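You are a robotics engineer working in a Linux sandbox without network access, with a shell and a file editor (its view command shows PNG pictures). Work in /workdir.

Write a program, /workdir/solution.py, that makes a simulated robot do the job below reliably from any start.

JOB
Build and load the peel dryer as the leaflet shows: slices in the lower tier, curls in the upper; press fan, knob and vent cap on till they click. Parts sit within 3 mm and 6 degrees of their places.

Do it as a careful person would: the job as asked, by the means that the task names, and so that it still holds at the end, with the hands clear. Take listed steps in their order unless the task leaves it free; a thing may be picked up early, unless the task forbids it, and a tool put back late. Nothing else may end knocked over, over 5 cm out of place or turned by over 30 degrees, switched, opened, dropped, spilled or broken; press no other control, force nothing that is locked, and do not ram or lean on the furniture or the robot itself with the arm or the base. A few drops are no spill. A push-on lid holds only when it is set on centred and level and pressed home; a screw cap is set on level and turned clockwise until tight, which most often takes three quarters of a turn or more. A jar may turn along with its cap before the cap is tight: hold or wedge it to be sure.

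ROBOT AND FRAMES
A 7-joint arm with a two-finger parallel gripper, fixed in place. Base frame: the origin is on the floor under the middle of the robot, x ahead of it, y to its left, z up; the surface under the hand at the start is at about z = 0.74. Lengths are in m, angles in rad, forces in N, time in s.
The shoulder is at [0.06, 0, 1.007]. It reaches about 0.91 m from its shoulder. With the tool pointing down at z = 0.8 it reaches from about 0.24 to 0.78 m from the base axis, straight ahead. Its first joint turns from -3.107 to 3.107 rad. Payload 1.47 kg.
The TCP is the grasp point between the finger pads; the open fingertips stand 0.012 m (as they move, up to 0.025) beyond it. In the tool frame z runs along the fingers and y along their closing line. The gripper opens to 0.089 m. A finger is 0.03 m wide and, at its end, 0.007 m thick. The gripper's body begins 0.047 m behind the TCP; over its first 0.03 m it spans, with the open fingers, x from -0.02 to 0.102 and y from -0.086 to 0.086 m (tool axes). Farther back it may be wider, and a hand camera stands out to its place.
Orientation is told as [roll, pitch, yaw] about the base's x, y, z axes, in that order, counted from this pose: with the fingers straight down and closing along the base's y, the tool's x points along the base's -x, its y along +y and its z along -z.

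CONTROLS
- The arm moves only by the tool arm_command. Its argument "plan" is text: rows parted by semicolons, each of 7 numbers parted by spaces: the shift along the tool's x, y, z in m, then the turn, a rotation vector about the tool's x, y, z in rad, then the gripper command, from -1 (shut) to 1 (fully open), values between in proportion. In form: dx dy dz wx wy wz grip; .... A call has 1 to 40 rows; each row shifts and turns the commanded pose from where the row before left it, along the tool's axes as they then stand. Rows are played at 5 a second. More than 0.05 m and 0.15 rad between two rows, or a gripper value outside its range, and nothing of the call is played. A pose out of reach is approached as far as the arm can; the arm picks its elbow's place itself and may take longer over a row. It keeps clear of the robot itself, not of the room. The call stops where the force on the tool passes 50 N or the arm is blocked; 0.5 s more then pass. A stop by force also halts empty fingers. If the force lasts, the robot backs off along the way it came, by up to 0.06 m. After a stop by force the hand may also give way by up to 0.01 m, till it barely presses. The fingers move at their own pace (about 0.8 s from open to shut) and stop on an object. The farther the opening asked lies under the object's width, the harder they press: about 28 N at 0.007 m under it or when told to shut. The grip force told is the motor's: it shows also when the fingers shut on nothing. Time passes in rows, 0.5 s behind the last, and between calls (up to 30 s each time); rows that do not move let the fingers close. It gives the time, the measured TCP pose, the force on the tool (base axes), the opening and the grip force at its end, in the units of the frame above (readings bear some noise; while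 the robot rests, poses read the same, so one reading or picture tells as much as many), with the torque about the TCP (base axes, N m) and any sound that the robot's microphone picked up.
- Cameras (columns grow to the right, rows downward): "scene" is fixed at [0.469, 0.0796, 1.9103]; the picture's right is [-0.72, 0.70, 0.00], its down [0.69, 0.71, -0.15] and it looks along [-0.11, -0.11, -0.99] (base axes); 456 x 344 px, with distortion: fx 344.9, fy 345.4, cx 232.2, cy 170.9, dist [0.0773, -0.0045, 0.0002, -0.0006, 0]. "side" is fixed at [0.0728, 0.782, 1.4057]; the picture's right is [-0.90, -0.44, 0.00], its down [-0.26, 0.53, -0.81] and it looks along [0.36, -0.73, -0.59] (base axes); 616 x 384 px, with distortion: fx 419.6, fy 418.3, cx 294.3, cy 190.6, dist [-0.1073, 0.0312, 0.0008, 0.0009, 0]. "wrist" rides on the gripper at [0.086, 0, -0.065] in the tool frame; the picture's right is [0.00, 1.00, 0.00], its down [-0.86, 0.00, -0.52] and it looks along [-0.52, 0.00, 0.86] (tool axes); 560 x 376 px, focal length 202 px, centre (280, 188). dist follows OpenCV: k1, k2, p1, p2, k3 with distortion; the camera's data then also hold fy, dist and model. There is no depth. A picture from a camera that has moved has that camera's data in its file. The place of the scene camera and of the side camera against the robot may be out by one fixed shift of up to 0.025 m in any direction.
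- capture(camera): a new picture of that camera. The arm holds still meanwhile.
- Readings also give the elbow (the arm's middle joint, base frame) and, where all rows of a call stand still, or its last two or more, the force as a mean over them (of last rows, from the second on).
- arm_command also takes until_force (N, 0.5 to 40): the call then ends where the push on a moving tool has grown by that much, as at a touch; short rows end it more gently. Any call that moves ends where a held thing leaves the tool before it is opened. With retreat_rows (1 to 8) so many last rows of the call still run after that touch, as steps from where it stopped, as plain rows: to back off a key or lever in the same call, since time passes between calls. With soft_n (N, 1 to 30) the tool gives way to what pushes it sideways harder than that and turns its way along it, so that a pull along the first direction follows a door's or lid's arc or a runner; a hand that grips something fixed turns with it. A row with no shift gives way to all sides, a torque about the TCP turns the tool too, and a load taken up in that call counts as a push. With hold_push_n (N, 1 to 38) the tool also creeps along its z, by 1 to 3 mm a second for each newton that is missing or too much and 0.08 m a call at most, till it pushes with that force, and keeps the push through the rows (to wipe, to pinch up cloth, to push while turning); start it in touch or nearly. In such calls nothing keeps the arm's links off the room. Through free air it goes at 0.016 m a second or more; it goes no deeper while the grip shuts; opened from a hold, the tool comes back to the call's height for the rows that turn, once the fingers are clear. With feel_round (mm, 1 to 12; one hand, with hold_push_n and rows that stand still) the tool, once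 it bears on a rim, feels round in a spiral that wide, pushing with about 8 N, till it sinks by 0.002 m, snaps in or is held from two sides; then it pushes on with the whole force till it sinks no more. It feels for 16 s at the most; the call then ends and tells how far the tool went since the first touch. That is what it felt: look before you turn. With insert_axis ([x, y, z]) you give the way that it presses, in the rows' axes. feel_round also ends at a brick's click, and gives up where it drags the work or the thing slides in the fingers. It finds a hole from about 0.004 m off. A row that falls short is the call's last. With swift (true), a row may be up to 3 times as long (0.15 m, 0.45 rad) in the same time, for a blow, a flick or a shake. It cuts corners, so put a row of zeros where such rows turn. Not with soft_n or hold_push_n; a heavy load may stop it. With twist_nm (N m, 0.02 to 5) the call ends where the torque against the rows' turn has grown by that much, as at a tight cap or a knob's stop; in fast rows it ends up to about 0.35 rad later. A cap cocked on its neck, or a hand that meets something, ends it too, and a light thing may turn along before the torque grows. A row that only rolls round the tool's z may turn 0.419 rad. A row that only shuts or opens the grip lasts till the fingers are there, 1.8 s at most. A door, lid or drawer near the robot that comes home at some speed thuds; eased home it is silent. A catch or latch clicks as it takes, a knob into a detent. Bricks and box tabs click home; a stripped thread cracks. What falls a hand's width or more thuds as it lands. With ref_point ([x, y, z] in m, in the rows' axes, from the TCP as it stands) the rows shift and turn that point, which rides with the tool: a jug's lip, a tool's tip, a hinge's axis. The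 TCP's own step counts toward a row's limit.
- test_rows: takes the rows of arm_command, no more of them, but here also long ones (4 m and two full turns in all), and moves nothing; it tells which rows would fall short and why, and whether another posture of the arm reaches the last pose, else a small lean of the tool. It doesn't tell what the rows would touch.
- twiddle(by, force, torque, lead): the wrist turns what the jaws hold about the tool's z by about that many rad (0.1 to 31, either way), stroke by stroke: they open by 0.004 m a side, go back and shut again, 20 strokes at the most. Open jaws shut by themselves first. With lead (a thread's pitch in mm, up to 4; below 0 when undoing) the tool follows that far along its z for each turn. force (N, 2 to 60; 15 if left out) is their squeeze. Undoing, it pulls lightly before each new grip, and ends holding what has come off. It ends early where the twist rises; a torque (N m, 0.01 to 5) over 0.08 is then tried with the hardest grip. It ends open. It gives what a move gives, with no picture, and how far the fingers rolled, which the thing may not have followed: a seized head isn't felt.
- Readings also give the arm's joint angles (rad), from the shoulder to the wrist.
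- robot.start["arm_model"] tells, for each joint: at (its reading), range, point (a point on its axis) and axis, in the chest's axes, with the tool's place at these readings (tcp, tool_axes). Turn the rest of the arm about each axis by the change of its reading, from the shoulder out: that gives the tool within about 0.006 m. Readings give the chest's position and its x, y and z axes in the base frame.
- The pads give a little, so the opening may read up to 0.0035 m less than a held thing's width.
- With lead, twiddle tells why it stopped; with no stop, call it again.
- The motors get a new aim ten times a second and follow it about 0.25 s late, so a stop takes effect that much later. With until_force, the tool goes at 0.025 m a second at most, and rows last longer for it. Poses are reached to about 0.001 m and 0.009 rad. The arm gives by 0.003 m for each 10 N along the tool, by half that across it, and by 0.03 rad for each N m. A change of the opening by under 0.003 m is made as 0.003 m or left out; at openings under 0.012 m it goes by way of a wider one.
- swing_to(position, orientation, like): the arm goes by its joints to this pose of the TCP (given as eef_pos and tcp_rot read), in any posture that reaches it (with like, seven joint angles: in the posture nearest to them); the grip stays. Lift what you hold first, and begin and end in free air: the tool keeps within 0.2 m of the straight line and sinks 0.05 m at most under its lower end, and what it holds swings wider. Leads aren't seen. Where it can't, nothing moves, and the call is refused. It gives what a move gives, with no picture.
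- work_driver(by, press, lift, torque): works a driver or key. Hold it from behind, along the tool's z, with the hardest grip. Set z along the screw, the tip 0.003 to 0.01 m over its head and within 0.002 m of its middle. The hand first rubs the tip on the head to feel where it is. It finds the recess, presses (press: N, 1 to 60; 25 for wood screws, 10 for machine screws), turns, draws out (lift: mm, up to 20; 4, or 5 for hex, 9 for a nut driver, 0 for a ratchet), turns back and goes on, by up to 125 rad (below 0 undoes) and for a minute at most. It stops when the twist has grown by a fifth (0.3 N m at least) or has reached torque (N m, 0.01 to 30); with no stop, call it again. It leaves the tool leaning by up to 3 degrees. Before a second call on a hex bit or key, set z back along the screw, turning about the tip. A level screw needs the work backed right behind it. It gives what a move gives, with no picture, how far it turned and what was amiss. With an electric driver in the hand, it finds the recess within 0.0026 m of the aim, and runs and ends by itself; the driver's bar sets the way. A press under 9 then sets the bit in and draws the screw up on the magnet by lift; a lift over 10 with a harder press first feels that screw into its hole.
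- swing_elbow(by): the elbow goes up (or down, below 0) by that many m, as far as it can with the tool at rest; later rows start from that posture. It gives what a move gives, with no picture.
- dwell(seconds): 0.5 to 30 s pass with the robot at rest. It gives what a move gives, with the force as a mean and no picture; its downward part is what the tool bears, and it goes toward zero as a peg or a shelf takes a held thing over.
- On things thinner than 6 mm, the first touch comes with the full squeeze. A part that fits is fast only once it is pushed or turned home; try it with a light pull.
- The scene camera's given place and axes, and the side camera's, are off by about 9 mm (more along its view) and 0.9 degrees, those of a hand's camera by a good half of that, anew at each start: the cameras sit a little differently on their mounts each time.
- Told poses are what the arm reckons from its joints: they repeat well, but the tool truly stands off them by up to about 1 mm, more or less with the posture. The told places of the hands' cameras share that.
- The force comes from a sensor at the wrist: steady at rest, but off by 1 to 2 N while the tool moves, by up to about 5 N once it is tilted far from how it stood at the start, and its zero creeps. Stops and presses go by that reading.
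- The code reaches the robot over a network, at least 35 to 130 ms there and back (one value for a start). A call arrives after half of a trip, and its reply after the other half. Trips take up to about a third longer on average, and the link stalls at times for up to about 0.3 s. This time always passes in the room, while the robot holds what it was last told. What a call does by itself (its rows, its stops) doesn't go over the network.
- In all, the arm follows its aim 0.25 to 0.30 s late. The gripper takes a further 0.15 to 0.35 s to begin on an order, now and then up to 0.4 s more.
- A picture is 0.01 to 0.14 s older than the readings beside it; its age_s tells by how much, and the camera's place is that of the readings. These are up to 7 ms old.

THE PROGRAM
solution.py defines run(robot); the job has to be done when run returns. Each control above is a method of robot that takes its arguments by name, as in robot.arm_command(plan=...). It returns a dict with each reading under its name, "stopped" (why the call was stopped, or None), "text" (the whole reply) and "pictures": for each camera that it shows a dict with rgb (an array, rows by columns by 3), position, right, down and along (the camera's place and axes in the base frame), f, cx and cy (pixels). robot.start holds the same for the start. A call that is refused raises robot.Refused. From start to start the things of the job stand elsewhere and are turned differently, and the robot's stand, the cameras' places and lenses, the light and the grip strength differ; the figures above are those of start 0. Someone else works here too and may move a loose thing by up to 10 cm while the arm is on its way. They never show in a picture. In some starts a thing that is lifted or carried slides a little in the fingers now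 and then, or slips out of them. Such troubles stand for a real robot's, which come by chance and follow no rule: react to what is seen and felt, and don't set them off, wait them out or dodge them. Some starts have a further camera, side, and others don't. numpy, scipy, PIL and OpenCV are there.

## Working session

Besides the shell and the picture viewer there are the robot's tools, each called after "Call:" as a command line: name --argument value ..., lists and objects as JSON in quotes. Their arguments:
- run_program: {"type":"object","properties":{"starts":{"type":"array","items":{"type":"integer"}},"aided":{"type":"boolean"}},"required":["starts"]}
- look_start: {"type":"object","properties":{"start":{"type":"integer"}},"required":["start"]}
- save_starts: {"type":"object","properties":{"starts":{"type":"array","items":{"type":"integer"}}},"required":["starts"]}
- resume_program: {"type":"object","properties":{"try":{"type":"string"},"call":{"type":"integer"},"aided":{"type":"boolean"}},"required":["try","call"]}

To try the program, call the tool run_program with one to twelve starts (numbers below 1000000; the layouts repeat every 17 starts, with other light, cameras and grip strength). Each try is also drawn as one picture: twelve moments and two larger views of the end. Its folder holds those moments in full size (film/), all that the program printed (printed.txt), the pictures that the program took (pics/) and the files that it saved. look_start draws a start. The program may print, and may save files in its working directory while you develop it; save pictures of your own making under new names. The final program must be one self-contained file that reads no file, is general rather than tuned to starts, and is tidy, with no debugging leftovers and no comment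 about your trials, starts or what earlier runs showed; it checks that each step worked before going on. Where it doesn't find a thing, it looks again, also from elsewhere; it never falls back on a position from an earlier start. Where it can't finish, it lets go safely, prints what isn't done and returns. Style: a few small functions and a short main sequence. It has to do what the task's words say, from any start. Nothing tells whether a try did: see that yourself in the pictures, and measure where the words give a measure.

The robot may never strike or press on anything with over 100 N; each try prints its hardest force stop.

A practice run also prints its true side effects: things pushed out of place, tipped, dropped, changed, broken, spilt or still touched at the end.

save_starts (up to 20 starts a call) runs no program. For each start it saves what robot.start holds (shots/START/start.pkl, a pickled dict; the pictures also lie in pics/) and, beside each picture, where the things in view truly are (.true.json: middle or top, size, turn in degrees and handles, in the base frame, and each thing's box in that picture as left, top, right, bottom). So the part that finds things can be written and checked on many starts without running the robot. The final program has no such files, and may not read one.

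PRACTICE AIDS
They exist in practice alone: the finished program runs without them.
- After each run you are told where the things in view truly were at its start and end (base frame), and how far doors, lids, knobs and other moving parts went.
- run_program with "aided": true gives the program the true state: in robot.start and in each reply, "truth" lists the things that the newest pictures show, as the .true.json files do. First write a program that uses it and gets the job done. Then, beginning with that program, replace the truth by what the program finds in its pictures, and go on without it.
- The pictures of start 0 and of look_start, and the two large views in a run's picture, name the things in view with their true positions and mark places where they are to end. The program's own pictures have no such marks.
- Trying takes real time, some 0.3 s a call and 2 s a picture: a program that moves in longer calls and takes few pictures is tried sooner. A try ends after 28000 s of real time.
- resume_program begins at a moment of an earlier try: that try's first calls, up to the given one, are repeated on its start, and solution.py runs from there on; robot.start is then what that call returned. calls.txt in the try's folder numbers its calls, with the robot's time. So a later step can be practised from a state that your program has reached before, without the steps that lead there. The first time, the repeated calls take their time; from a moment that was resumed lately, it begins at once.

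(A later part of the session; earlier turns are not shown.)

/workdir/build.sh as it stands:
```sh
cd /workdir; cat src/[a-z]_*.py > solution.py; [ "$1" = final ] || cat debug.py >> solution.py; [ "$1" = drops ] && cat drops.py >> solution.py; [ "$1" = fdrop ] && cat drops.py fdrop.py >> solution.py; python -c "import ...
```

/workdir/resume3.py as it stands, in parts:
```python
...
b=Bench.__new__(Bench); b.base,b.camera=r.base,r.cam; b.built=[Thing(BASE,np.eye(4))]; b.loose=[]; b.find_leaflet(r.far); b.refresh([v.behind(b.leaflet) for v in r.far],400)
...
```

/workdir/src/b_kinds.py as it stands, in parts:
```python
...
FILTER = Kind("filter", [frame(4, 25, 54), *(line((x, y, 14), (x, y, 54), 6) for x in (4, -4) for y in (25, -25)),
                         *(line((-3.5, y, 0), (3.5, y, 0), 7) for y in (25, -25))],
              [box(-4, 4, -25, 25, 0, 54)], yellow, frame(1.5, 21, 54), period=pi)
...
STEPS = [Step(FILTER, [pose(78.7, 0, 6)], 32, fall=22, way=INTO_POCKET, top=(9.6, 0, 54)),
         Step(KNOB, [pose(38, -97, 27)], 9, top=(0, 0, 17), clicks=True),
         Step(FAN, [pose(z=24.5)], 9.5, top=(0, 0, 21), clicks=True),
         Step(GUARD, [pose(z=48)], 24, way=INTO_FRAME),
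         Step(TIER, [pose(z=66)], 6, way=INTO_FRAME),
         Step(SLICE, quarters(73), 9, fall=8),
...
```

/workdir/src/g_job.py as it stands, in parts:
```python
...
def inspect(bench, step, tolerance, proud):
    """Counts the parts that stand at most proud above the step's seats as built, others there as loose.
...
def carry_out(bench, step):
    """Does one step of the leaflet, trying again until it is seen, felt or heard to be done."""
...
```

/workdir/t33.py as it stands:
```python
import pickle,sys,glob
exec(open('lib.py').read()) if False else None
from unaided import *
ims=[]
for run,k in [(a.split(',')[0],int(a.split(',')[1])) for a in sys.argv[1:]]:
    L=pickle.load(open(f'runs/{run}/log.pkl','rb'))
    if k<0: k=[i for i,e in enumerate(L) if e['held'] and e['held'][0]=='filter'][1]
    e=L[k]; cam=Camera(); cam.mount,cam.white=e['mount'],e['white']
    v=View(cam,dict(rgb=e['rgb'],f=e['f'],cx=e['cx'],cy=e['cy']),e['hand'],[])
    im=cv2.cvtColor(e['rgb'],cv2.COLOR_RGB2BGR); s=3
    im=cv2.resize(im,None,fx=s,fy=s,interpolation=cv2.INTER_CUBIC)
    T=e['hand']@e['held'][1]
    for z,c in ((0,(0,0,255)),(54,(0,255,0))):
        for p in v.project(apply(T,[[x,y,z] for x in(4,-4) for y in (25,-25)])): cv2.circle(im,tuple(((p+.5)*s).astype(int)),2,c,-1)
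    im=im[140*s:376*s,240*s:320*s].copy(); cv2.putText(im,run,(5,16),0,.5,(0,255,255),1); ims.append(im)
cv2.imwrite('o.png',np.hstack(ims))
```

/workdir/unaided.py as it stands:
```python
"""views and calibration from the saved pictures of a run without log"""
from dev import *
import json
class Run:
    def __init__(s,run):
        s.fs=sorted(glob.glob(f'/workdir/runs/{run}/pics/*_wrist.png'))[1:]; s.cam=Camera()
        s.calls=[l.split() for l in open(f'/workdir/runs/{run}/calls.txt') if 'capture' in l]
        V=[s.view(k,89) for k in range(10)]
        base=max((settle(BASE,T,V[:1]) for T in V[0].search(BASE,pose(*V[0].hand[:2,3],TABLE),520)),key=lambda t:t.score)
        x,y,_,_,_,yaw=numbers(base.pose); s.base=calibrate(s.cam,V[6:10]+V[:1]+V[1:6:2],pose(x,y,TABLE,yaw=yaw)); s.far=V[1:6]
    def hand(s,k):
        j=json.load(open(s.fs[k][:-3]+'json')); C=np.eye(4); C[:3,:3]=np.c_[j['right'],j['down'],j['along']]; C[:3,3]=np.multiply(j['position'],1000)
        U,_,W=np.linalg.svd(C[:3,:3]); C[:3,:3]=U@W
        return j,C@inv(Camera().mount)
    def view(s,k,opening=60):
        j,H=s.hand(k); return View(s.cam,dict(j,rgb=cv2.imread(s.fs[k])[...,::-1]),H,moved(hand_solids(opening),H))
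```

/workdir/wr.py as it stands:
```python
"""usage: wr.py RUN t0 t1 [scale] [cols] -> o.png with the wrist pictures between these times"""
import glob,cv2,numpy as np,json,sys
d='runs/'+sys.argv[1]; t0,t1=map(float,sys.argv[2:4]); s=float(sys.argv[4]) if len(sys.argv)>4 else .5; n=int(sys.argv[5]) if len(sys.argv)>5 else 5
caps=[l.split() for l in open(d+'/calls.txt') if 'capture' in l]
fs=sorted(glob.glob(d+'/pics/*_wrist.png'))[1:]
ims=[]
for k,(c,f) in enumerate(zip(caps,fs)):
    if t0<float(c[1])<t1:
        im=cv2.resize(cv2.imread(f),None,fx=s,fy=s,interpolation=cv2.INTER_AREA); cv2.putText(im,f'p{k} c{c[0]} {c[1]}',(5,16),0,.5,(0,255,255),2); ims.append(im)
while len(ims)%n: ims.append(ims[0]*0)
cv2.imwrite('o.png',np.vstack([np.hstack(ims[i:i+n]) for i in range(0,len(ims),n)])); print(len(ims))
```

View /workdir/o.png

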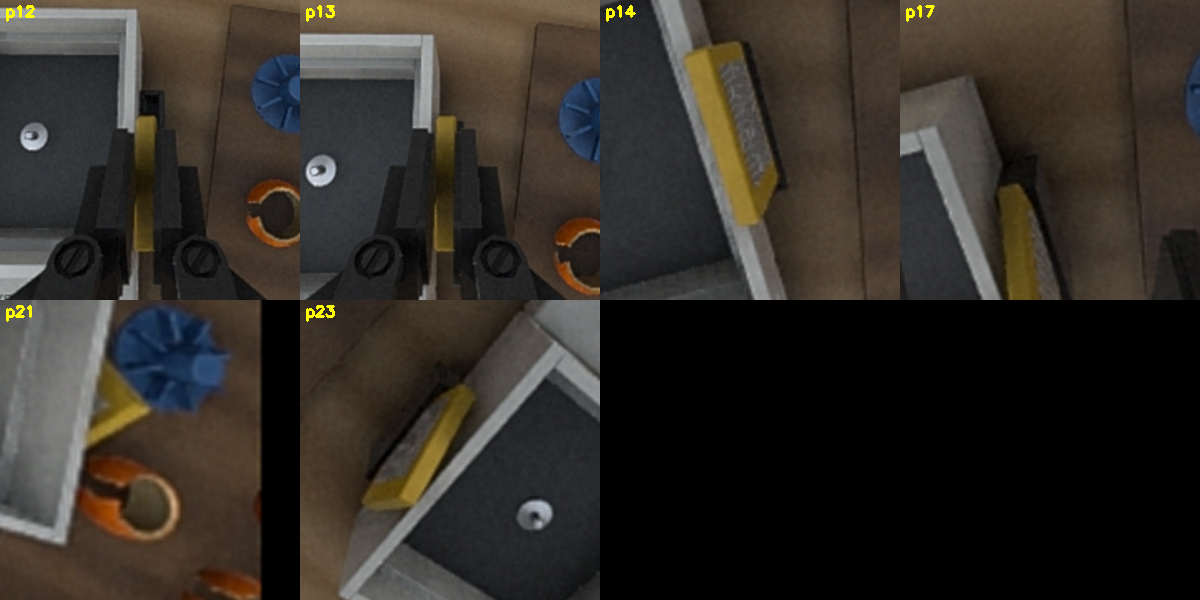

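```bash
cd /workdir && ls runs/*/log.pkl | wc -l; python t33.py 070_start229,-1 071_start229,-1 044_start161,-1 044_start168,-1 044_start169,-1 044_start166,-1; sed -n 150,203p src/c_vision.py
```

```text
59
    x, slack = np.zeros(6), np.asarray(slack, float) + 1e-9
    for window in (4, 3, 2.5, 2, 1.5, 1.5):
        marks = [view.marks(kind, T @ pose(*x), window) for view in views]

        def misses(x):
            at = T @ pose(*x)
            return np.concatenate([((view.project(apply(at, points)) - uv) * across).sum(axis=1)
                                   for view, (points, uv, across) in zip(views, marks)])

        miss, step = misses(x), np.zeros(6)
        J = np.array([misses(x + d) - miss for d in np.eye(6) * 1e-4]).T / 1e-4
        for _ in range(4):
            weighted = J.T / (1 + ((miss + J @ step) * 4 / window) ** 2)
            step = -np.linalg.solve(weighted @ J + np.diag(slack ** -2), weighted @ miss + x * slack ** -2)
        x = x + step
    return T @ pose(*x)


def support(kind, T, views):
    """How well the pictures bear out a part at T, from 0 to 1."""
    votes = []
    for view in views:
        _, uv, along = view.trace(kind, T)
        if len(uv):
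            votes.extend((sample(view.grain, uv[None])[0] * doubled(along)).sum(axis=1))
    return np.sum(votes) / (len(votes) + 0.1 * len(kind.outline))


def likeness(kind, T, views, trust=0.0):
    """The support of the part's edges, scaled down as far as trust where its colour is missing."""
    tints = np.concatenate([view.tints(kind.colour, apply(T, kind.patch[:, :3])) for view in views])
    return kind.favour * support(kind, T, views) * min(1.0, trust + tints.sum() / (kind.share * max(len(tints), 1)))


def settle(kind, T, views, heights=(0,), trust=0.0, tilts=(0.4,)):
    """The best fit near T: level, tried from several heights along the line of sight, or else plainly tilted."""
    def fitted(start, tilt):
        return fit(kind, start, views, [6, 6, 6 if len(views) > 1 else 1, tilt, tilt, 0.1 * bool(kind.period)])

    ray = (views[0].hand @ views[0].camera.mount - T)[:3, 3]
    fits = [fitted(pose(*ray * height / ray[2]) @ levelled(T), 0.002) for height in heights]
    starts = [T] + leaning(levelled(T), () if kind.period else tilts, 6)
    fits += [F for F in (fitted(start, kind.tilt * len(tilts)) for start in starts) if 0.6 < F[2, 2] < np.cos(kind.tilt)]
    things = [Thing(kind, F, likeness(kind, F, views, trust)) for F in fits]
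    return max(things, key=lambda thing: thing.score - 0.03 * (thing.pose[2, 2] < np.cos(kind.tilt)))


def distinct(things, least=SURE):
    """The things that are seen well enough; of those that claim the same place, the best seen."""
    kept = []
    for thing in sorted(things, key=lambda thing: -thing.score):
        if thing.score > least and all(apart(thing.pose, other.pose) > min(thing.kind.radius, other.kind.radius) for other in kept):
            kept.append(thing)
    return kept
```

View /workdir/o.png

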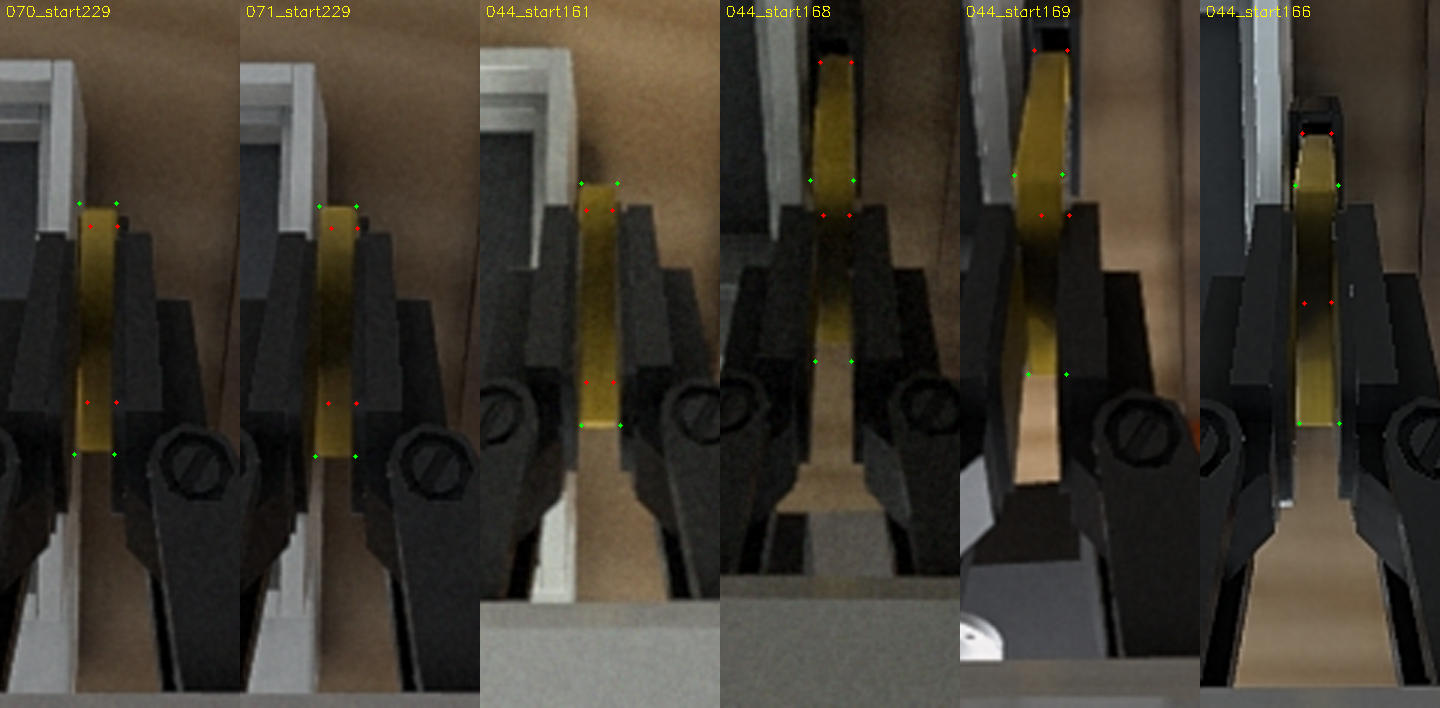

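```bash
cd /workdir && cat > x3.py <<'EOF'
def main(b):
    step=STEPS[0]; b.loose=[t for t in b.loose if t.kind is not FILTER]
    inspect(b, step, 1.4, step.entry)
    carry_out(b, STEPS[0])
EOF
python resume3.py 068_start229 0 x3.py
```

```text
(no output)
```

Call:
resume_program --try "068_start229" --call 89

```text
start 229: the program ran to its end; ended at 680 s after 266 calls; force stops 0; side effects: none; picture: runs/072_start229/film.png
truly, at the start (base frame, m): peel dryer base middle [0.531, 0.344, 0.776], turned -36.0 degrees; air filter middle [0.883, 0.132, 0.775], turned -45.0 degrees; fan guard middle [0.278, 0.452, 0.756], turned -35.0 degrees; drying tier middle [0.168, 0.581, 0.768], turned -44.0 degrees; mandarin slice middle [0.565, 0.161, 0.759], turned -45.0 degrees; mandarin slice middle [0.622, 0.104, 0.759], turned -45.0 degrees; mandarin slice middle [0.678, 0.047, 0.759], turned -45.0 degrees; mandarin slice middle [0.735, -0.009, 0.759], turned -45.0 degrees; drying tier middle [0.45, 0.523, 0.768], turned -45.0 degrees; peel curl middle [0.64, 0.235, 0.759], turned -45.0 degrees; peel curl middle [0.672, 0.157, 0.759], turned -54.0 degrees; peel curl middle [0.642, -0.014, 0.759], turned 37.0 degrees; peel curl middle [0.733, 0.188, 0.759], turned -81.0 degrees; dryer lid middle [0.312, 0.668, 0.759], turned 127.0 degrees; fan middle [0.703, 0.288, 0.758], turned 168.0 degrees; vent cap middle [0.796, 0.25, 0.758], turned -4.0 degrees
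truly, at the end (base frame, m): peel dryer base middle [0.531, 0.344, 0.776], turned -36.0 degrees; air filter middle [0.601, 0.322, 0.773], turned -36.0 degrees; fan guard middle [0.278, 0.452, 0.756], turned -35.0 degrees; drying tier middle [0.168, 0.581, 0.768], turned -44.0 degrees; mandarin slice middle [0.565, 0.161, 0.759], turned -45.0 degrees; mandarin slice middle [0.622, 0.104, 0.759], turned -45.0 degrees; mandarin slice middle [0.678, 0.047, 0.759], turned -45.0 degrees; mandarin slice middle [0.735, -0.009, 0.759], turned -45.0 degrees; drying tier middle [0.45, 0.523, 0.768], turned -45.0 degrees; peel curl middle [0.64, 0.235, 0.759], turned -45.0 degrees; peel curl middle [0.672, 0.157, 0.759], turned -54.0 degrees; peel curl middle [0.642, -0.014, 0.759], turned 37.0 degrees; peel curl middle [0.733, 0.188, 0.759], turned -81.0 degrees; dryer lid middle [0.312, 0.668, 0.759], turned 127.0 degrees; fan middle [0.703, 0.288, 0.758], turned 168.0 degrees; vent cap middle [0.796, 0.25, 0.758], turned -4.0 degrees
Trying again: the fingers cannot reach the part.
Trying again: the fingers cannot reach the part.
```

```bash
cd /workdir && cat runs/072_start229/log.txt | grep -v "^    pic\|move (0.8,) {} " | cut -c1-260 | head -120
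```

```text
    track base [0.5, -0.4, 0.3, 0.1, 0.0, -0.1] 0.89
  inspect 0 built; awry [] loose [] true []
STEP filter
  take call 6
    loose [('slice', 565, 162, 755, 0, 0.92), ('slice', 678, 48, 754, 0, 0.92), ('slice', 621, 106, 756, 0, 0.91), ('slice', 734, -7, 756, 0, 0.91), ('tier', 449, 523, 748, 0, 0.89), ('tier', 166, 581, 748, 0, 0.83), ('lid', 310, 669, 747, 0, 0.8), ('guard', 2
    hunt [600.5, 322.0, 796.3] [('filter', [612.0, 337.3, 767.5, 38.3, -2.1, -36.4], 0.58)] TRUE []
    grip plan [-0.0, 29.0, 75.2, 0.0, -44.0, -90.0] part [612.0, 337.3, 767.5, 38.3, -2.1, -36.4] cpu 0.4
    grip plan [-0.0, 29.0, 75.2, 0.0, -44.0, -90.0] part [612.0, 337.3, 767.5, 38.3, -2.1, -36.4] cpu 0.6
    loose [('slice', 621, 106, 756, 0, 0.88), ('slice', 565, 162, 755, 0, 0.87), ('slice', 734, -7, 756, 0, 0.86), ('slice', 678, 48, 754, 0, 0.85), ('cap', 795, 252, 749, 0, 0.84), ('filter', 609, 335, 764, 35, 0.81), ('fan', 702, 289, 749, 0, 0.79), ('curl',
      grip 24 -> 24.4 0.1
    grip plan [0.0, 29.0, 75.2, -0.0, -44.0, -90.0] part [609.0, 335.3, 764.4, 35.1, -0.7, -36.4] cpu 0.4
    grip plan [0.0, 29.0, 75.2, -0.0, -44.0, -90.0] part [609.0, 335.3, 764.4, 35.1, -0.7, -36.4] cpu 0.6
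    grip plan [-0.0, 29.0, 75.2, 0.0, -44.0, -90.0] part [609.8, 335.8, 764.4, 38.9, -0.5, -36.6] cpu 0.2
      move (2.5,) {'until_force': 5} True left [-0.5, 0.4, -0.3] F [0.3, -0.3, 0.1]
      grip 0.0 -> 7.9 28.0
  seat_part call 41
      drift [0.3, -0.6, -0.9] [-0.02, -0.0, 0.02, 0.0, -0.01, 0.0, 0.0]
    held [-0.0, 0.0, -0.0] [0.0, 0.0, 0.0] 1.0 open 7.9 27.6 true 
    track base [-0.3, -0.4, -0.1, -0.1, 0.0, -0.1] 0.81
      move (5,) {'until_force': 4} True left [0.2, 0.3, 0.6] F [-0.7, 0.1, 1.6]
    held [-0.0, 0.0, -0.0] [0.0, 0.0, 0.0] 1.0 open 7.9 28.0 true 
    track base [-0.1, -0.0, 0.0, -0.1, 0.0, 0.0] 0.81
      move (1,) {'until_force': 4} True left [-0.6, 0.4, 0.3] F [-0.7, 0.2, 1.6]
      move (0.5,) {'until_force': 2.5} True left [-0.9, 0.1, 1.0] F [-0.7, 0.3, 1.5]
      move (1,) {'until_force': 12} True left [-0.7, 0.2, 0.8] F [-0.4, 0.0, 1.5]
      move (1,) {'until_force': 12} True left [-0.8, -0.5, -0.1] F [-0.4, 0.0, 1.5]
      move (1,) {'until_force': 12} True left [0.7, -0.0, 0.2] F [-0.6, 0.4, 1.3]
      move (1,) {'until_force': 12} True left [0.2, -0.1, 0.2] F [-0.8, 0.0, 1.3]
      move (1,) {'until_force': 12} True left [-0.3, -0.1, 0.7] F [-0.8, 0.1, 1.6]
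      move (1,) {'until_force': 12} True left [0.9, -0.2, 0.5] F [-1.0, 0.2, 1.6]
      heard None stopped stopped in row 5: the force on the tool changed by as much as was asked; the commanded pose now lies on the row's line, as far along as the tool got [-0.9, 0.0, 2.3] [-0.14, 0.02, -0.08]
      move (0.6,) {'until_force': 3} False left [0.6, -0.0, -9.0] F [-0.9, 0.0, 2.3]
      move (0.8,) {'until_force': 16} True left [-1.1, -0.7, -9.1] F [-4.1, -0.8, 13.9]
    lower 0 True [-0.0, -1.4, 27.6, -0.4, 0.0, 0.0]
  let_go call 61
      grip 17 -> 16.7 0.1
  press_home call 64
      grip 0 -> 0.0 22.5
      move (5,) {'until_force': 5} True left [0.3, -0.4, 0.1] F [0.3, -0.1, 0.5]
      heard None stopped stopped in row 14: the force on the tool changed by as much as was asked; the commanded pose now lies on the row's line, as far along as the tool got [0.2, 0.0, 1.0] [0.0, 0.05, 0.0]
      move (0.8,) {'until_force': 4} False left [-0.3, -0.3, -29.9] F [0.2, 0.0, 1.0]
      grip 60 -> 59.6 0.2
  pressed False  max 40.9
    track base [0.2, 0.2, 0.2, 0.1, -0.0, 0.1] 0.89
  inspect 0 built; awry [] loose [([76.8, -26.0, -0.2, -0.1, -0.0, -3.9], 0.47)] true []
  take call 98
   !! plan_grip there is no way to grip the filter
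    loose [('slice', 565, 162, 755, 0, 0.92), ('slice', 734, -7, 756, 0, 0.91), ('tier', 449, 523, 748, 0, 0.9), ('slice', 621, 106, 756, 0, 0.89), ('slice', 678, 48, 754, 0, 0.88), ('tier', 166, 581, 748, 0, 0.85), ('guard', 277, 452, 748, 0, 0.85), ('fan', 7
    hunt [600.3, 321.9, 796.4] [('filter', [610.6, 334.5, 769.0, 41.4, -0.6, -37.1], 0.68)] TRUE []
    grip plan [0.7, 40.8, 56.3, -0.6, -41.4, -90.0] part [610.6, 334.5, 769.0, 41.4, -0.6, -37.1] cpu 0.2
    loose [('slice', 678, 48, 754, 0, 0.88), ('slice', 621, 106, 756, 0, 0.88), ('slice', 565, 162, 755, 0, 0.87), ('slice', 734, -7, 756, 0, 0.86), ('cap', 795, 252, 749, 0, 0.84), ('fan', 702, 289, 749, 0, 0.81), ('filter', 611, 335, 769, 41, 0.78), ('guard'
      grip 24 -> 24.4 0.2
    grip plan [0.7, 40.8, 56.3, -0.6, -41.4, -90.0] part [610.6, 334.5, 769.0, 41.4, -0.6, -37.1] cpu 0.1
    grip plan [0.0, 29.0, 75.2, 0.0, -44.0, -90.0] part [609.7, 333.9, 768.3, 41.0, -0.5, -36.6] cpu 0.2
      move (2.5,) {'until_force': 5} True left [0.4, -0.2, -0.1] F [0.2, -0.1, 0.5]
      grip -0.5 -> 7.9 27.9
  seat_part call 133
      drift [0.4, -0.3, -0.2] [0.01, 0.0, -0.01, 0.0, -0.01, -0.0, 0.0]
    held [-0.0, 0.0, 0.0] [0.0, 0.0, 0.0] 1.0 open 7.9 28.3 true 
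    track base [-0.2, -0.5, -0.2, -0.1, -0.0, -0.1] 0.78
      move (5,) {'until_force': 4} True left [0.8, -0.4, 0.4] F [-0.9, 0.2, 1.5]
    held [-0.0, 0.0, 0.0] [0.0, 0.0, 0.0] 1.0 open 7.9 27.8 true 
    track base [0.0, -0.1, 0.3, -0.1, -0.0, -0.2] 0.78
      move (1,) {'until_force': 4} True left [-0.1, 0.2, 1.1] F [-0.9, 0.3, 1.6]
      heard None stopped stopped in row 25: the force on the tool changed by as much as was asked; the commanded pose now lies on the row's line, as far along as the tool got [-0.7, 0.4, 1.9] [-0.18, -0.02, -0.1]
      move (0.5,) {'until_force': 2.5} False left [-0.2, 0.3, -1.0] F [-0.7, 0.4, 1.9]
      move (1,) {'until_force': 12} True left [-0.3, 0.3, -0.3] F [-0.9, 0.1, 2.2]
      move (1,) {'until_force': 12} True left [-0.2, 0.1, 0.4] F [-2.8, 1.9, 1.7]
      move (1,) {'until_force': 12} True left [-1.0, 0.2, 0.1] F [-0.7, 0.4, 1.1]
      move (1,) {'until_force': 12} True left [-0.3, -0.1, 0.1] F [-0.3, -0.3, 1.4]
      move (1,) {'until_force': 12} True left [-1.2, -1.2, -2.3] F [-1.1, 0.1, 6.5]
      move (1,) {'until_force': 12} True left [-1.0, -1.1, -3.5] F [-0.1, 0.3, 6.9]
    lower 0 False [-0.9, -1.5, 31.3, -0.0, 0.4, 0.0]
      drift [-0.4, -0.4, 0.4] [-0.02, 0.0, 0.03, -0.0, -0.03, -0.01, 0.02]
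    held [-0.0, 0.0, 0.0] [0.0, 0.0, 0.0] 1.0 open 7.9 27.8 true 
    track base [0.2, 0.4, -0.5, 0.1, 0.0, 0.1] 0.77
      move (5,) {'until_force': 4} True left [0.5, -0.3, 0.8] F [-1.0, 0.0, 1.5]
    held [-0.0, 0.0, 0.0] [0.0, 0.0, 0.0] 1.0 open 7.9 27.9 true 
    track base [0.0, -0.1, 0.3, -0.1, -0.0, -0.1] 0.8
      move (1,) {'until_force': 4} True left [0.7, -0.9, -0.3] F [-0.6, 0.3, 1.5]
      move (0.5,) {'until_force': 2.5} True left [-0.3, -0.9, -0.9] F [-0.8, 0.1, 3.4]
      move (1,) {'until_force': 12} True left [-0.3, -0.7, 0.1] F [-0.4, 0.3, 3.7]
      move (1,) {'until_force': 12} True left [0.6, -0.8, 0.8] F [-0.7, 0.2, 1.7]
      move (1,) {'until_force': 12} True left [-0.4, -0.5, -0.3] F [-0.6, 0.2, 1.5]
      move (1,) {'until_force': 12} True left [-0.5, 0.0, -0.0] F [-0.7, 0.3, 1.3]
      move (1,) {'until_force': 12} True left [-0.6, -0.1, -2.4] F [-2.4, -0.2, 7.1]
      move (1,) {'until_force': 12} True left [-0.6, -0.0, -3.6] F [-1.2, 0.2, 7.9]
    lower 1 False [-1.2, -0.3, 31.6, -0.3, 0.1, -0.1]
      drift [-0.2, 0.2, 0.1] [-0.06, 0.0, 0.07, 0.0, -0.02, -0.01, 0.01]
    held [0.0, 0.0, 0.0] [0.0, 0.0, 0.0] 1.0 open 7.9 27.7 true 
    track base [-0.3, -0.1, 0.0, 0.1, 0.1, 0.1] 0.77
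      move (5,) {'until_force': 4} True left [0.3, -0.8, -0.2] F [-0.8, 0.3, 1.6]
    held [0.0, 0.0, 0.0] [0.0, 0.0, 0.0] 1.0 open 7.9 28.1 true 
    track base [-0.1, 0.0, 0.1, -0.1, -0.0, -0.0] 0.78
      move (1,) {'until_force': 4} True left [-0.6, 0.1, 0.1] F [-0.7, 0.1, 1.7]
      move (0.5,) {'until_force': 2.5} True left [-1.2, -0.2, -1.0] F [-1.2, -0.2, 3.6]
      move (1,) {'until_force': 12} True left [-1.1, -0.3, -0.1] F [-0.3, 0.6, 2.1]
      move (1,) {'until_force': 12} True left [-0.4, 0.4, 0.3] F [-0.9, 0.3, 1.5]
      move (1,) {'until_force': 12} True left [-0.3, -0.1, 0.7] F [-0.4, 0.1, 1.1]
      move (1,) {'until_force': 12} True left [-0.1, -0.4, 0.4] F [-0.4, -0.1, 1.1]
      move (1,) {'until_force': 12} True left [-0.1, -0.7, -0.5] F [-0.1, 0.9, 2.6]
      move (1,) {'until_force': 12} True left [-0.4, -0.3, -1.0] F [-0.7, 0.4, 4.2]
      heard None stopped stopped in row 9: the force on the tool changed by as much as was asked; the commanded pose now lies on the row's line, as far along as the tool got [-0.3, 0.9, 2.0] [-0.08, -0.06, -0.14]
      move (0.6,) {'until_force': 3} False left [-0.7, -0.7, -8.7] F [-0.3, 0.9, 2.0]
      move (0.8,) {'until_force': 16} True left [0.5, 0.4, -6.3] F [-2.5, -1.1, 10.4]
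    lower 2 True [-0.3, -1.5, 24.4, -0.7, 0.2, 0.1]
  let_go call 185
      grip 17 -> 17.2 0.2
  press_home call 188
   !! press_home the fingers cannot reach the part
   !! press_home the fingers cannot reach the part
  recover call 188
  let_go call 188
      grip 21.2 -> 20.9 0.0
    track base [0.2, 0.4, 0.1, 0.2, 0.0, 0.2] 0.88
  inspect 1 built; awry [] loose [([78.5, -9.8, 7.6, -0.1, -0.0, -0.6], 0.62)] true ['']
  press_home call 197
   !! press_home the fingers cannot reach the part
   !! press_home the fingers cannot reach the part
  recover call 197
```

```bash
cd /workdir && cat > solution.py <<'EOF'
def run(robot):
    print(robot.start.get("text", "")[:600])
EOF
awk '{printf "%s:%s%s ", $1, int($2), substr($4,1,1)}' runs/068_start229/calls.txt | cut -c1000-6500; python wr.py 068_start229 290 2000 0.42 7
```

```text
130:261a 131:271a 132:279a 133:282a 134:282s 135:284d 136:284c 137:287a 138:288d 139:288c 140:292a 141:298a 142:299a 143:300a 144:303a 145:304a 146:307a 147:308a 148:309a 149:312a 150:313a 151:314a 152:316a 153:318a 154:319a 155:322s 156:324a 157:327a 158:328a 159:329a 160:330a 161:331a 162:332a 163:333a 164:334a 165:335a 166:336a 167:337a 168:338a 169:339a 170:340a 171:341a 172:342a 173:343a 174:344a 175:346a 176:347a 177:348a 178:352a 179:354a 180:356a 181:358s 182:359d 183:359c 184:361s 185:362d 186:362c 187:365a 188:367s 189:370a 190:373a 191:374a 192:375a 193:376a 194:377a 195:378a 196:379a 197:380a 198:381a 199:382a 200:383a 201:384a 202:385a 203:386a 204:387a 205:388a 206:389a 207:390a 208:391a 209:392a 210:393a 211:394a 212:399a 213:401a 214:403a 215:405s 216:406d 217:406c 218:407s 219:409d 220:409c 221:412s 222:413d 223:413c 224:415s 225:416d 226:416c 227:417s 228:418d 229:418c 230:420s 231:421d 232:421c 233:424s 234:425d 235:425c 236:439s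 237:440d 238:441c 239:444s 240:445d 241:445c 242:448s 243:449d 244:449c 245:482s 246:483d 247:483c 248:486a 249:488s 250:489d 251:489c 252:490s 253:493a 254:495a 255:496a 256:506a 257:514a 258:516a 259:517s 260:518d 261:518c 262:522a 263:523d 264:523c 265:527a 266:532a 267:533a 268:534a 269:537a 270:538a 271:541a 272:542a 273:543a 274:546a 275:547a 276:549a 277:551a 278:552a 279:554a 280:556s 281:558a 282:563a 283:564a 284:565a 285:566a 286:567a 287:568a 288:569a 289:570a 290:571a 291:572a 292:573a 293:574a 294:575a 295:577a 296:578a 297:579a 298:580a 299:581a 300:582a 301:583a 302:584a 303:585a 304:590a 305:592a 306:594a 307:596s 308:597d 309:597c 310:599s 311:600d 312:600c 313:603s 314:604d 315:604c 316:606s 317:607d 318:607c 319:609s 320:611d 321:611c 322:612s 323:613d 324:613c 325:616s 326:617d 327:617c 328:629s 329:630d 330:630c 331:633s 332:634d 333:634c 334:637s 335:638d 336:638c 337:674s 338:676d 339:676c 340:679a 341:681s 342:682d 343:682c 344:683s 345:686a 346:688a 347:689a 348:699a 349:708a 350:716a 351:718s 352:719s 353:720s 354:721d 355:721c 356:723a 357:724d 358:724c 359:725a 360:727a 361:733a 362:734a 363:738a 364:739a 365:742a 366:743a 367:747a 368:748a 369:749a 370:751a 371:752a 372:754a 373:755a 374:757a 375:758a 376:760s 377:761d 378:761c 379:763s 380:764d 381:764c 382:767s 383:769d 384:769c 385:770s 386:771d 387:771c 388:773s 389:774d 390:774c 391:775s 392:776d 393:776c 394:778s 395:779d 396:779c 397:791s 398:792d 399:792c 400:795a 401:797a 402:799a 403:800a 404:801s 405:803d 406:803c 407:804s 408:805d 409:805c 410:807s 411:808d 412:808c 413:812s 414:813d 415:813c 416:816s 417:817d 418:817c 419:819s 420:820d 421:820c 422:822s 423:823d 424:823c 425:825s 426:826d 427:826c 428:839s 429:840d 430:840c 431:843s 432:844d 433:844c 434:848s 435:849d 436:849c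 437:881s 438:882d 439:882c 440:885a 441:887a 442:889a 443:890a 444:892s 445:893d 446:893c 447:894s 448:895d 449:895c 450:897s 451:898d 452:898c 453:901a 454:902s 455:904d 456:904c 457:905s 458:908a 459:910a 460:911a 461:914a 462:914s 463:915d 464:915c 465:918a 466:919d 467:919c 468:923a 469:929a 470:930a 471:931a 472:933a 473:935a 474:938a 475:939s 476:940d 477:940c 478:943a 479:944d 480:944c 481:947a 482:953a 483:954a 484:956a 485:959a 486:960a 487:962a 488:963a 489:964a 490:967a 491:968s 492:969d 493:969c 494:972a 495:973d 496:973c 497:977a 498:983a 499:984a 500:985a 501:986a 502:989a 503:990s 504:991d 505:991c 506:994a 507:995d 508:995c 509:999a 510:1005a 511:1006a 512:1007a 513:1008a 514:1011a 515:1012s 516:1013d 517:1013c 518:1016a 519:1017d 520:1017c 521:1021a 522:1027a 523:1028a 524:1029a 525:1030a 526:1032a 527:1035a 528:1036s 529:1037d 530:1037c 531:1040a 532:1041d 533:1041c 534:1044a 535:1050a 536:1051a 537:1053a 538:1056a 539:1057a 540:1059a 541:1060a 542:1062a 543:1066a 544:1066s 545:1069a 546:1070a 547:1072a 548:1073a 549:1076s 550:1077d 551:1077c 552:1081s 553:1082d 554:1082c 555:1085s 556:1086d 557:1086c 558:1119s 559:1120d 560:1120c 561:1121s 562:1122d 563:1122c 564:1124s 565:1125d 566:1125c 567:1128a 568:1129s 569:1131d 570:1131c 571:1131s 572:1135a 573:1137a 574:1138a 575:1142a 576:1143s 577:1144d 578:1144c 579:1147a 580:1148d 581:1148c 582:1152a 583:1158a 584:1159a 585:1160a 586:1163a 587:1164a 588:1166a 589:1167a 590:1169a 591:1172a 592:1173a 593:1175a 594:1176a 595:1178a 596:1180a 597:1182s 598:1184a 599:1187a 600:1188a 601:1189a 602:1191a 603:1192a 604:1193a 605:1194a 606:1195a 607:1196a 608:1197a 609:1198a 610:1199a 611:1200a 612:1201a 613:1202a 614:1202a 615:1203a 616:1204a 617:1205a 618:1206a 619:1207a 620:1208a 621:1213a 622:1215a 623:1217a 624:1219s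 625:1220d 626:1220c 627:1222s 628:1223d 629:1223c 630:1226s 631:1227d 632:1227c 633:1229s 634:1230d 635:1230c 636:1232s 637:1233d 638:1233c 639:1234s 640:1235d 641:1235c 642:1238s 643:1239d 644:1239c 645:1251s 646:1252d 647:1252c 648:1255s 649:1256d 650:1256c 651:1259s 652:1261d 653:1261c 654:1293s 655:1294d 656:1294c 657:1298a 658:1299s 659:1300d 660:1300c 661:1301s 662:1304a 663:1306a 664:1307a 665:1310a 666:1310s 667:1311d 668:1311c 669:1314a 670:1315d 671:1315c 672:1319a 673:1325a 674:1326a 675:1327a 676:1330a 677:1332a 678:1334a 679:1335a 680:1336a 681:1340a 682:1340a 683:1342a 684:1344a 685:1345a 686:1347a 687:1349s 688:1352a 689:1355a 690:1356a 691:1357a 692:1358a 693:1359a 694:1360a 695:1361a 696:1362a 697:1363a 698:1364a 699:1365a 700:1366a 701:1367a 702:1368a 703:1369a 704:1370a 705:1371a 706:1373a 707:1374a 708:1375a 709:1376a 710:1377a 711:1381a 712:1383a 713:1385a 714:1387s 715:1388d 716:1389c 717:1391s 7
126
```

Call:
resume_program --try "068_start229" --call 345

```text
start 229: the program ran to its end; ended at 686 s after 0 calls; force stops 0; side effects: none; picture: runs/073_start229/film.png
truly, at the start (base frame, m): peel dryer base middle [0.531, 0.344, 0.776], turned -36.0 degrees; air filter middle [0.883, 0.132, 0.775], turned -45.0 degrees; fan guard middle [0.278, 0.452, 0.756], turned -35.0 degrees; drying tier middle [0.168, 0.581, 0.768], turned -44.0 degrees; mandarin slice middle [0.565, 0.161, 0.759], turned -45.0 degrees; mandarin slice middle [0.622, 0.104, 0.759], turned -45.0 degrees; mandarin slice middle [0.678, 0.047, 0.759], turned -45.0 degrees; mandarin slice middle [0.735, -0.009, 0.759], turned -45.0 degrees; drying tier middle [0.45, 0.523, 0.768], turned -45.0 degrees; peel curl middle [0.64, 0.235,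 0.759], turned -45.0 degrees; peel curl middle [0.672, 0.157, 0.759], turned -54.0 degrees; peel curl middle [0.642, -0.014, 0.759], turned 37.0 degrees; peel curl middle [0.733, 0.188, 0.759], turned -81.0 degrees; dryer lid middle [0.312, 0.668, 0.759], turned 127.0 degrees; fan middle [0.703, 0.288, 0.758], turned 168.0 degrees; vent cap middle [0.796, 0.25, 0.758], turned -4.0 degrees
truly, at the end (base frame, m): peel dryer base middle [0.531, 0.344, 0.776], turned -36.0 degrees; air filter middle [0.601, 0.322, 0.775], turned -36.0 degrees; fan guard middle [0.278, 0.452, 0.756], turned -35.0 degrees; drying tier middle [0.168, 0.581, 0.768], turned -44.0 degrees; mandarin slice middle [0.565, 0.161, 0.759], turned -45.0 degrees; mandarin slice middle [0.622, 0.104, 0.759], turned -45.0 degrees; mandarin slice middle [0.678, 0.047, 0.759], turned -45.0 degrees; mandarin slice middle [0.735, -0.009, 0.759], turned -45.0 degrees; drying tier middle [0.45, 0.523, 0.768], turned -45.0 degrees; peel curl middle [0.64, 0.235, 0.759], turned -45.0 degrees; peel curl middle [0.672, 0.157, 0.759], turned -54.0 degrees; peel curl middle [0.642, -0.014, 0.759], turned 37.0 degrees; peel curl middle [0.733, 0.188, 0.759], turned -81.0 degrees; dryer lid middle [0.312, 0.668, 0.759], turned 127.0 degrees; fan middle [0.703, 0.288, 0.758], turned 168.0 degrees; vent cap middle [0.796, 0.25, 0.758], turned -4.0 degrees
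time: 686.2
eef_pos: [0.5947, 0.3175, 0.8431]
tcp_rot: [-0.017, -0.063, 0.932]
force: [0.2, 0.2, 0.4]
torque: [-0.04, 0.03, -0.01]
opening: 0.0235
grasp_force: 0.0
joint angles: [0.545, 0.59, -0.014, 1.604, 0.023, 0.883, 2.73]
elbow: [0.237, 0.1062, 1.221]
joints allow a turn about the tool's z of: [0.698, -6.283]
chest position: [0.0001, -0.0, 1.0071]
chest axes: [[1.0, 0.0, 0.0], [0.0, 1.0, 0.0], [0.0, 0.0, 1.0]]
```

View /workdir/o.png

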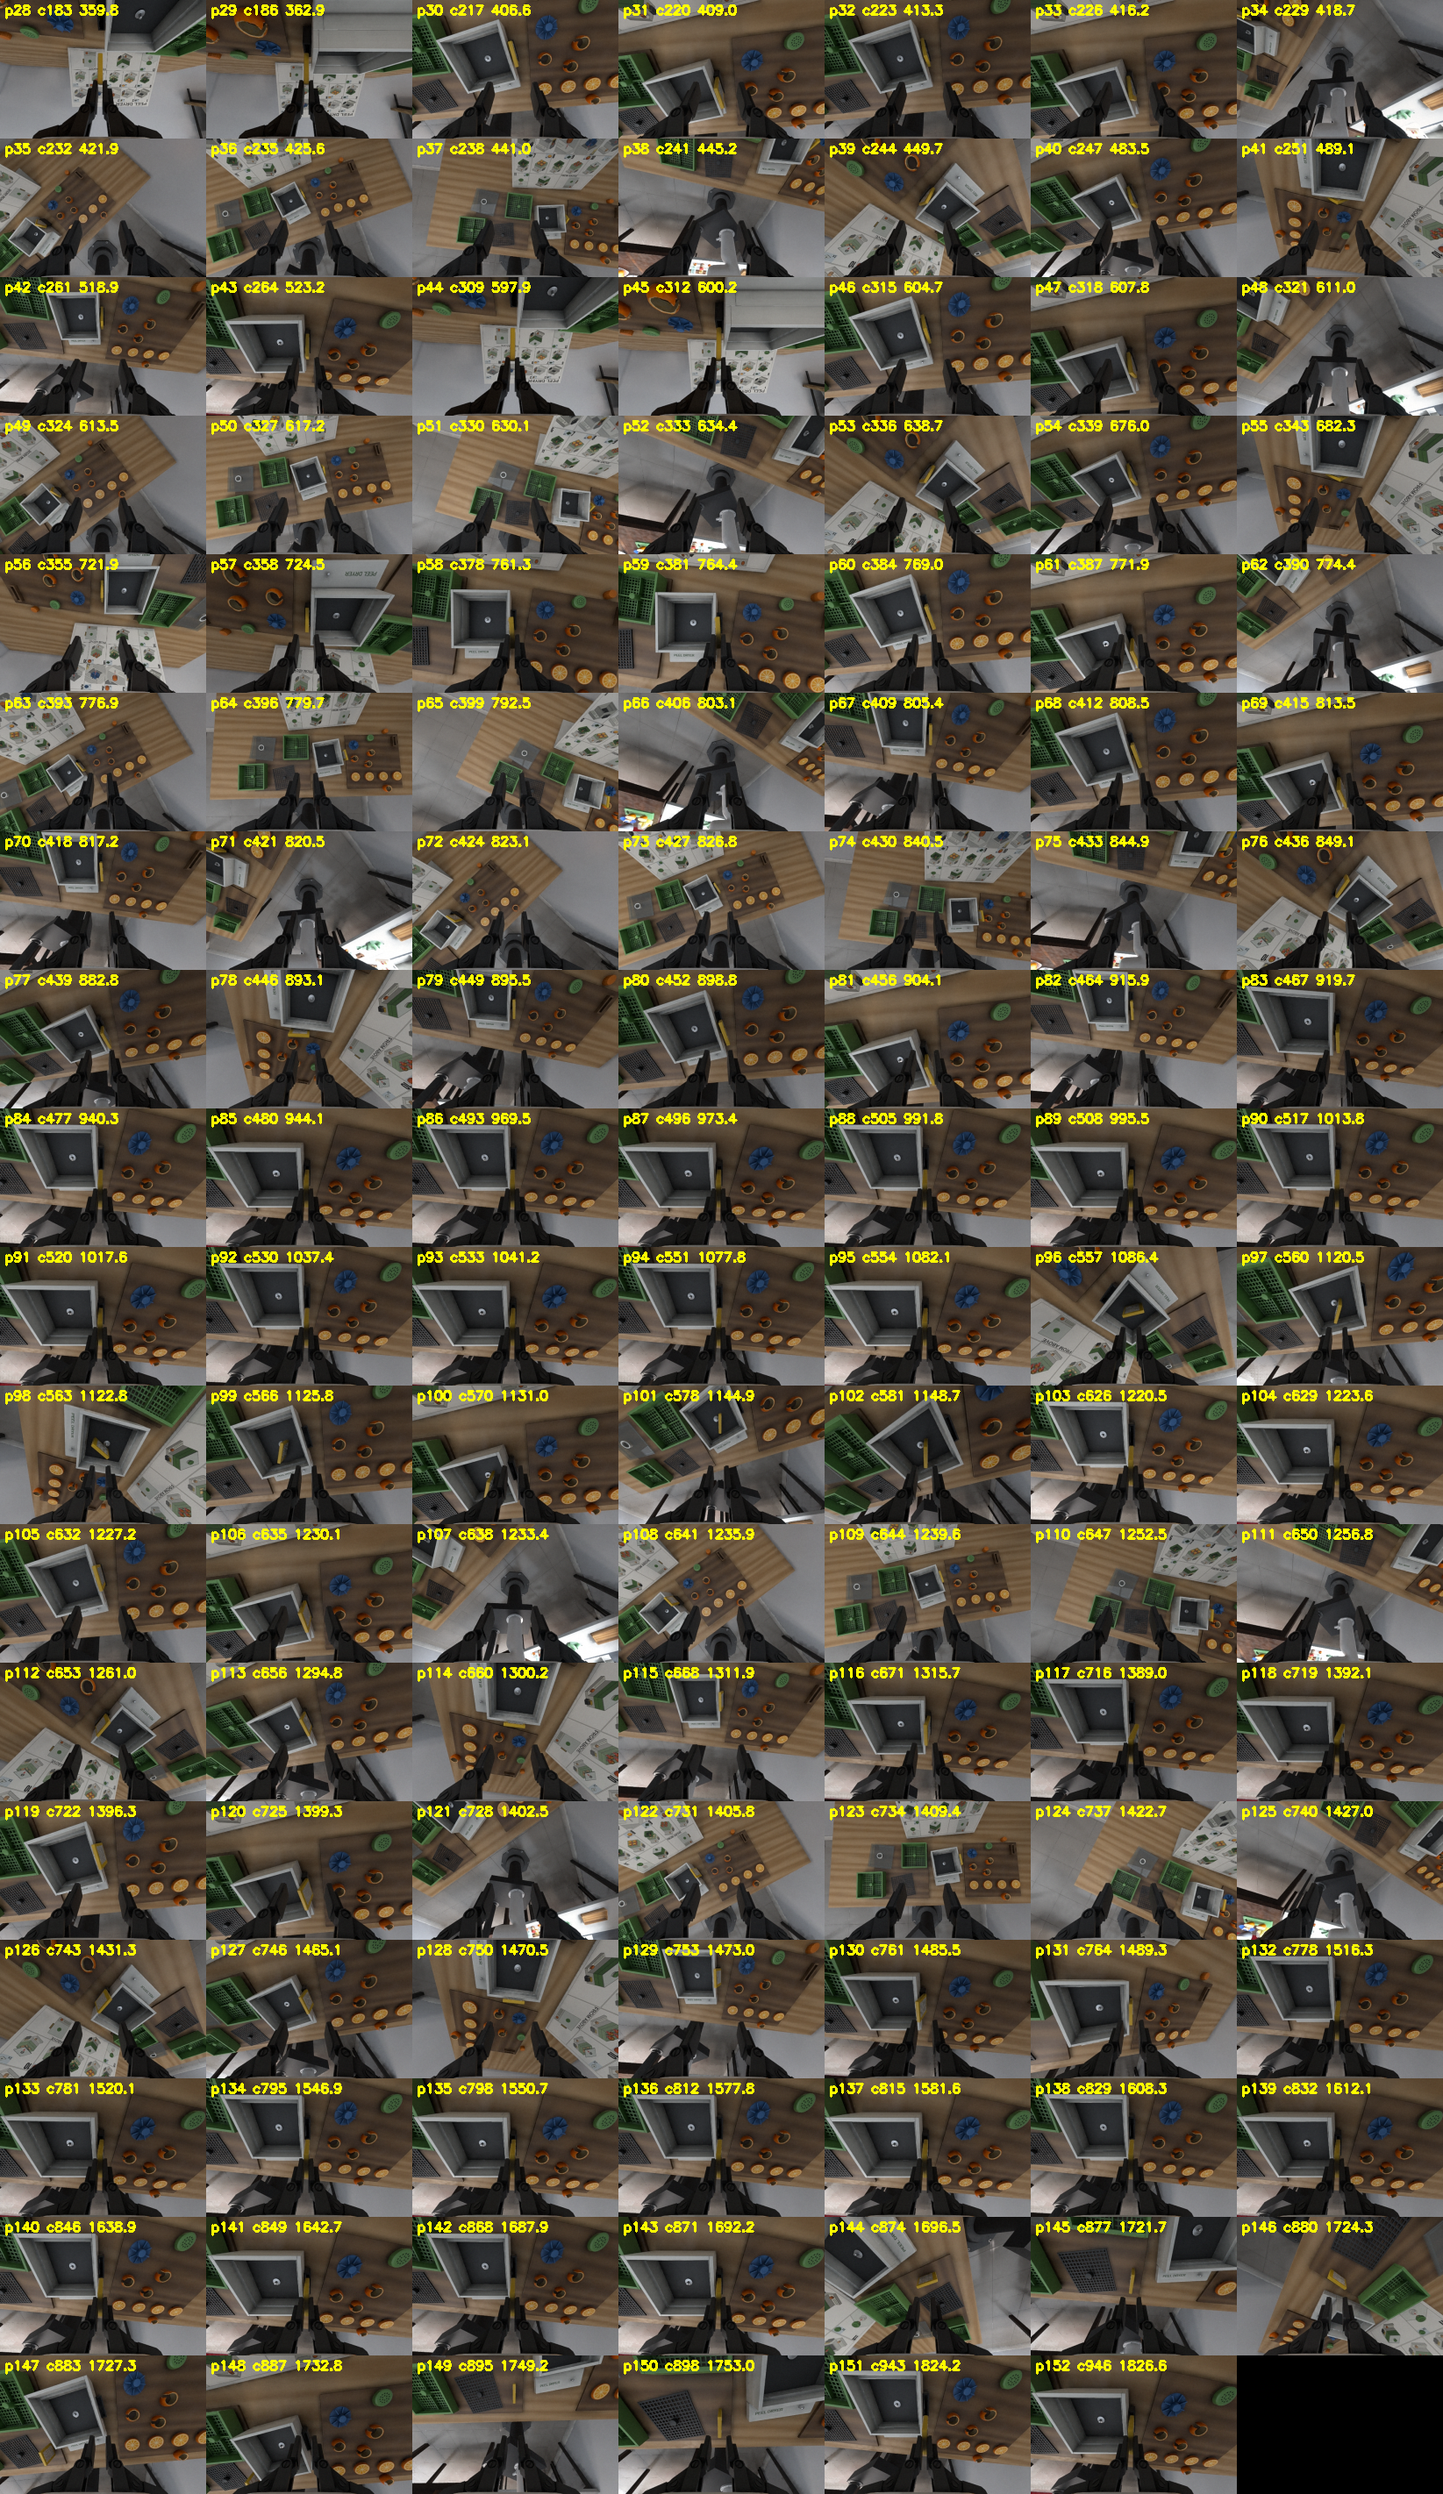

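Call:
resume_program --try "068_start229" --call 548

```text
start 229: the program ran to its end; ended at 1092 s after 0 calls; force stops 0; side effects: none; picture: runs/074_start229/film.png
truly, at the start (base frame, m): peel dryer base middle [0.531, 0.344, 0.776], turned -36.0 degrees; air filter middle [0.883, 0.132, 0.775], turned -45.0 degrees; fan guard middle [0.278, 0.452, 0.756], turned -35.0 degrees; drying tier middle [0.168, 0.581, 0.768], turned -44.0 degrees; mandarin slice middle [0.565, 0.161, 0.759], turned -45.0 degrees; mandarin slice middle [0.622, 0.104, 0.759], turned -45.0 degrees; mandarin slice middle [0.678, 0.047, 0.759], turned -45.0 degrees; mandarin slice middle [0.735, -0.009, 0.759], turned -45.0 degrees; drying tier middle [0.45, 0.523, 0.768], turned -45.0 degrees; peel curl middle [0.64, 0.235, 0.759], turned -45.0 degrees; peel curl middle [0.672, 0.157, 0.759], turned -54.0 degrees; peel curl middle [0.642, -0.014, 0.759], turned 37.0 degrees; peel curl middle [0.733, 0.188, 0.759], turned -81.0 degrees; dryer lid middle [0.312, 0.668, 0.759], turned 127.0 degrees; fan middle [0.703, 0.288, 0.758], turned 168.0 degrees; vent cap middle [0.796, 0.25, 0.758], turned -4.0 degrees
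truly, at the end (base frame, m): peel dryer base middle [0.531, 0.344, 0.776], turned -36.0 degrees; air filter middle [0.6, 0.322, 0.775], turned -36.0 degrees; fan guard middle [0.278, 0.452, 0.756], turned -35.0 degrees; drying tier middle [0.168, 0.581, 0.768], turned -44.0 degrees; mandarin slice middle [0.565, 0.161, 0.759], turned -45.0 degrees; mandarin slice middle [0.622, 0.104, 0.759], turned -45.0 degrees; mandarin slice middle [0.678, 0.047, 0.759], turned -45.0 degrees; mandarin slice middle [0.735, -0.009, 0.759], turned -45.0 degrees; drying tier middle [0.45, 0.523, 0.768], turned -45.0 degrees; peel curl middle [0.64, 0.235, 0.759], turned -45.0 degrees; peel curl middle [0.672, 0.157, 0.759], turned -54.0 degrees; peel curl middle [0.642, -0.014, 0.759], turned 37.0 degrees; peel curl middle [0.733, 0.188, 0.759], turned -81.0 degrees; dryer lid middle [0.312, 0.668, 0.759], turned 127.0 degrees; fan middle [0.703, 0.288, 0.758], turned 168.0 degrees; vent cap middle [0.796, 0.25, 0.758], turned -4.0 degrees
time: 1092.5
eef_pos: [0.5349, 0.3531, 0.8755]
tcp_rot: [0.0, 0.004, -2.747]
force: [0.1, 0.2, 0.2]
torque: [-0.03, 0.02, -0.02]
opening: 0.0167
grasp_force: 0.0
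joint angles: [0.627, 0.49, 0.016, 1.648, -0.01, 1.0, 0.251]
elbow: [0.209, 0.1092, 1.241]
joints allow a turn about the tool's z of: [3.316, -3.84]
chest position: [0.0001, -0.0, 1.0071]
chest axes: [[1.0, 0.0, 0.0], [0.0, 1.0, 0.0], [0.0, 0.0, 1.0]]
```

```bash
cd /workdir && ls runs/068_start229/pics | sed -n '1,8p;195,204p' | tr '\n' ' '; ls runs/068_start229/pics | wc -l; grep -c capture runs/068_start229/calls.txt; tail -3 runs/068_start229/calls.txt; ls runs/068_start229/film; cat runs/068_start229/pics/050_wrist.json | head -c 700
```

```text
000_scene.json 000_scene.png 000_side.json 000_side.png 000_wrist.json 000_wrist.png 003_wrist.json 003_wrist.png 577_wrist.json 577_wrist.png 580_wrist.json 580_wrist.png 598_wrist.json 598_wrist.png 601_wrist.json 601_wrist.png 604_wrist.json 604_wrist.png 312
153
947 1828.3 s arm_command
948 1829.8 s arm_command
949 1831.2 s arm_command
00_0s.png
01_70s.png
02_113s.png
03_165s.png
04_280s.png
05_394s.png
06_638s.png
07_886s.png
08_1180s.png
09_1389s.png
10_1624s.png
11_1831s.pngcat: runs/068_start229/pics/050_wrist.json: No such file or directory
```

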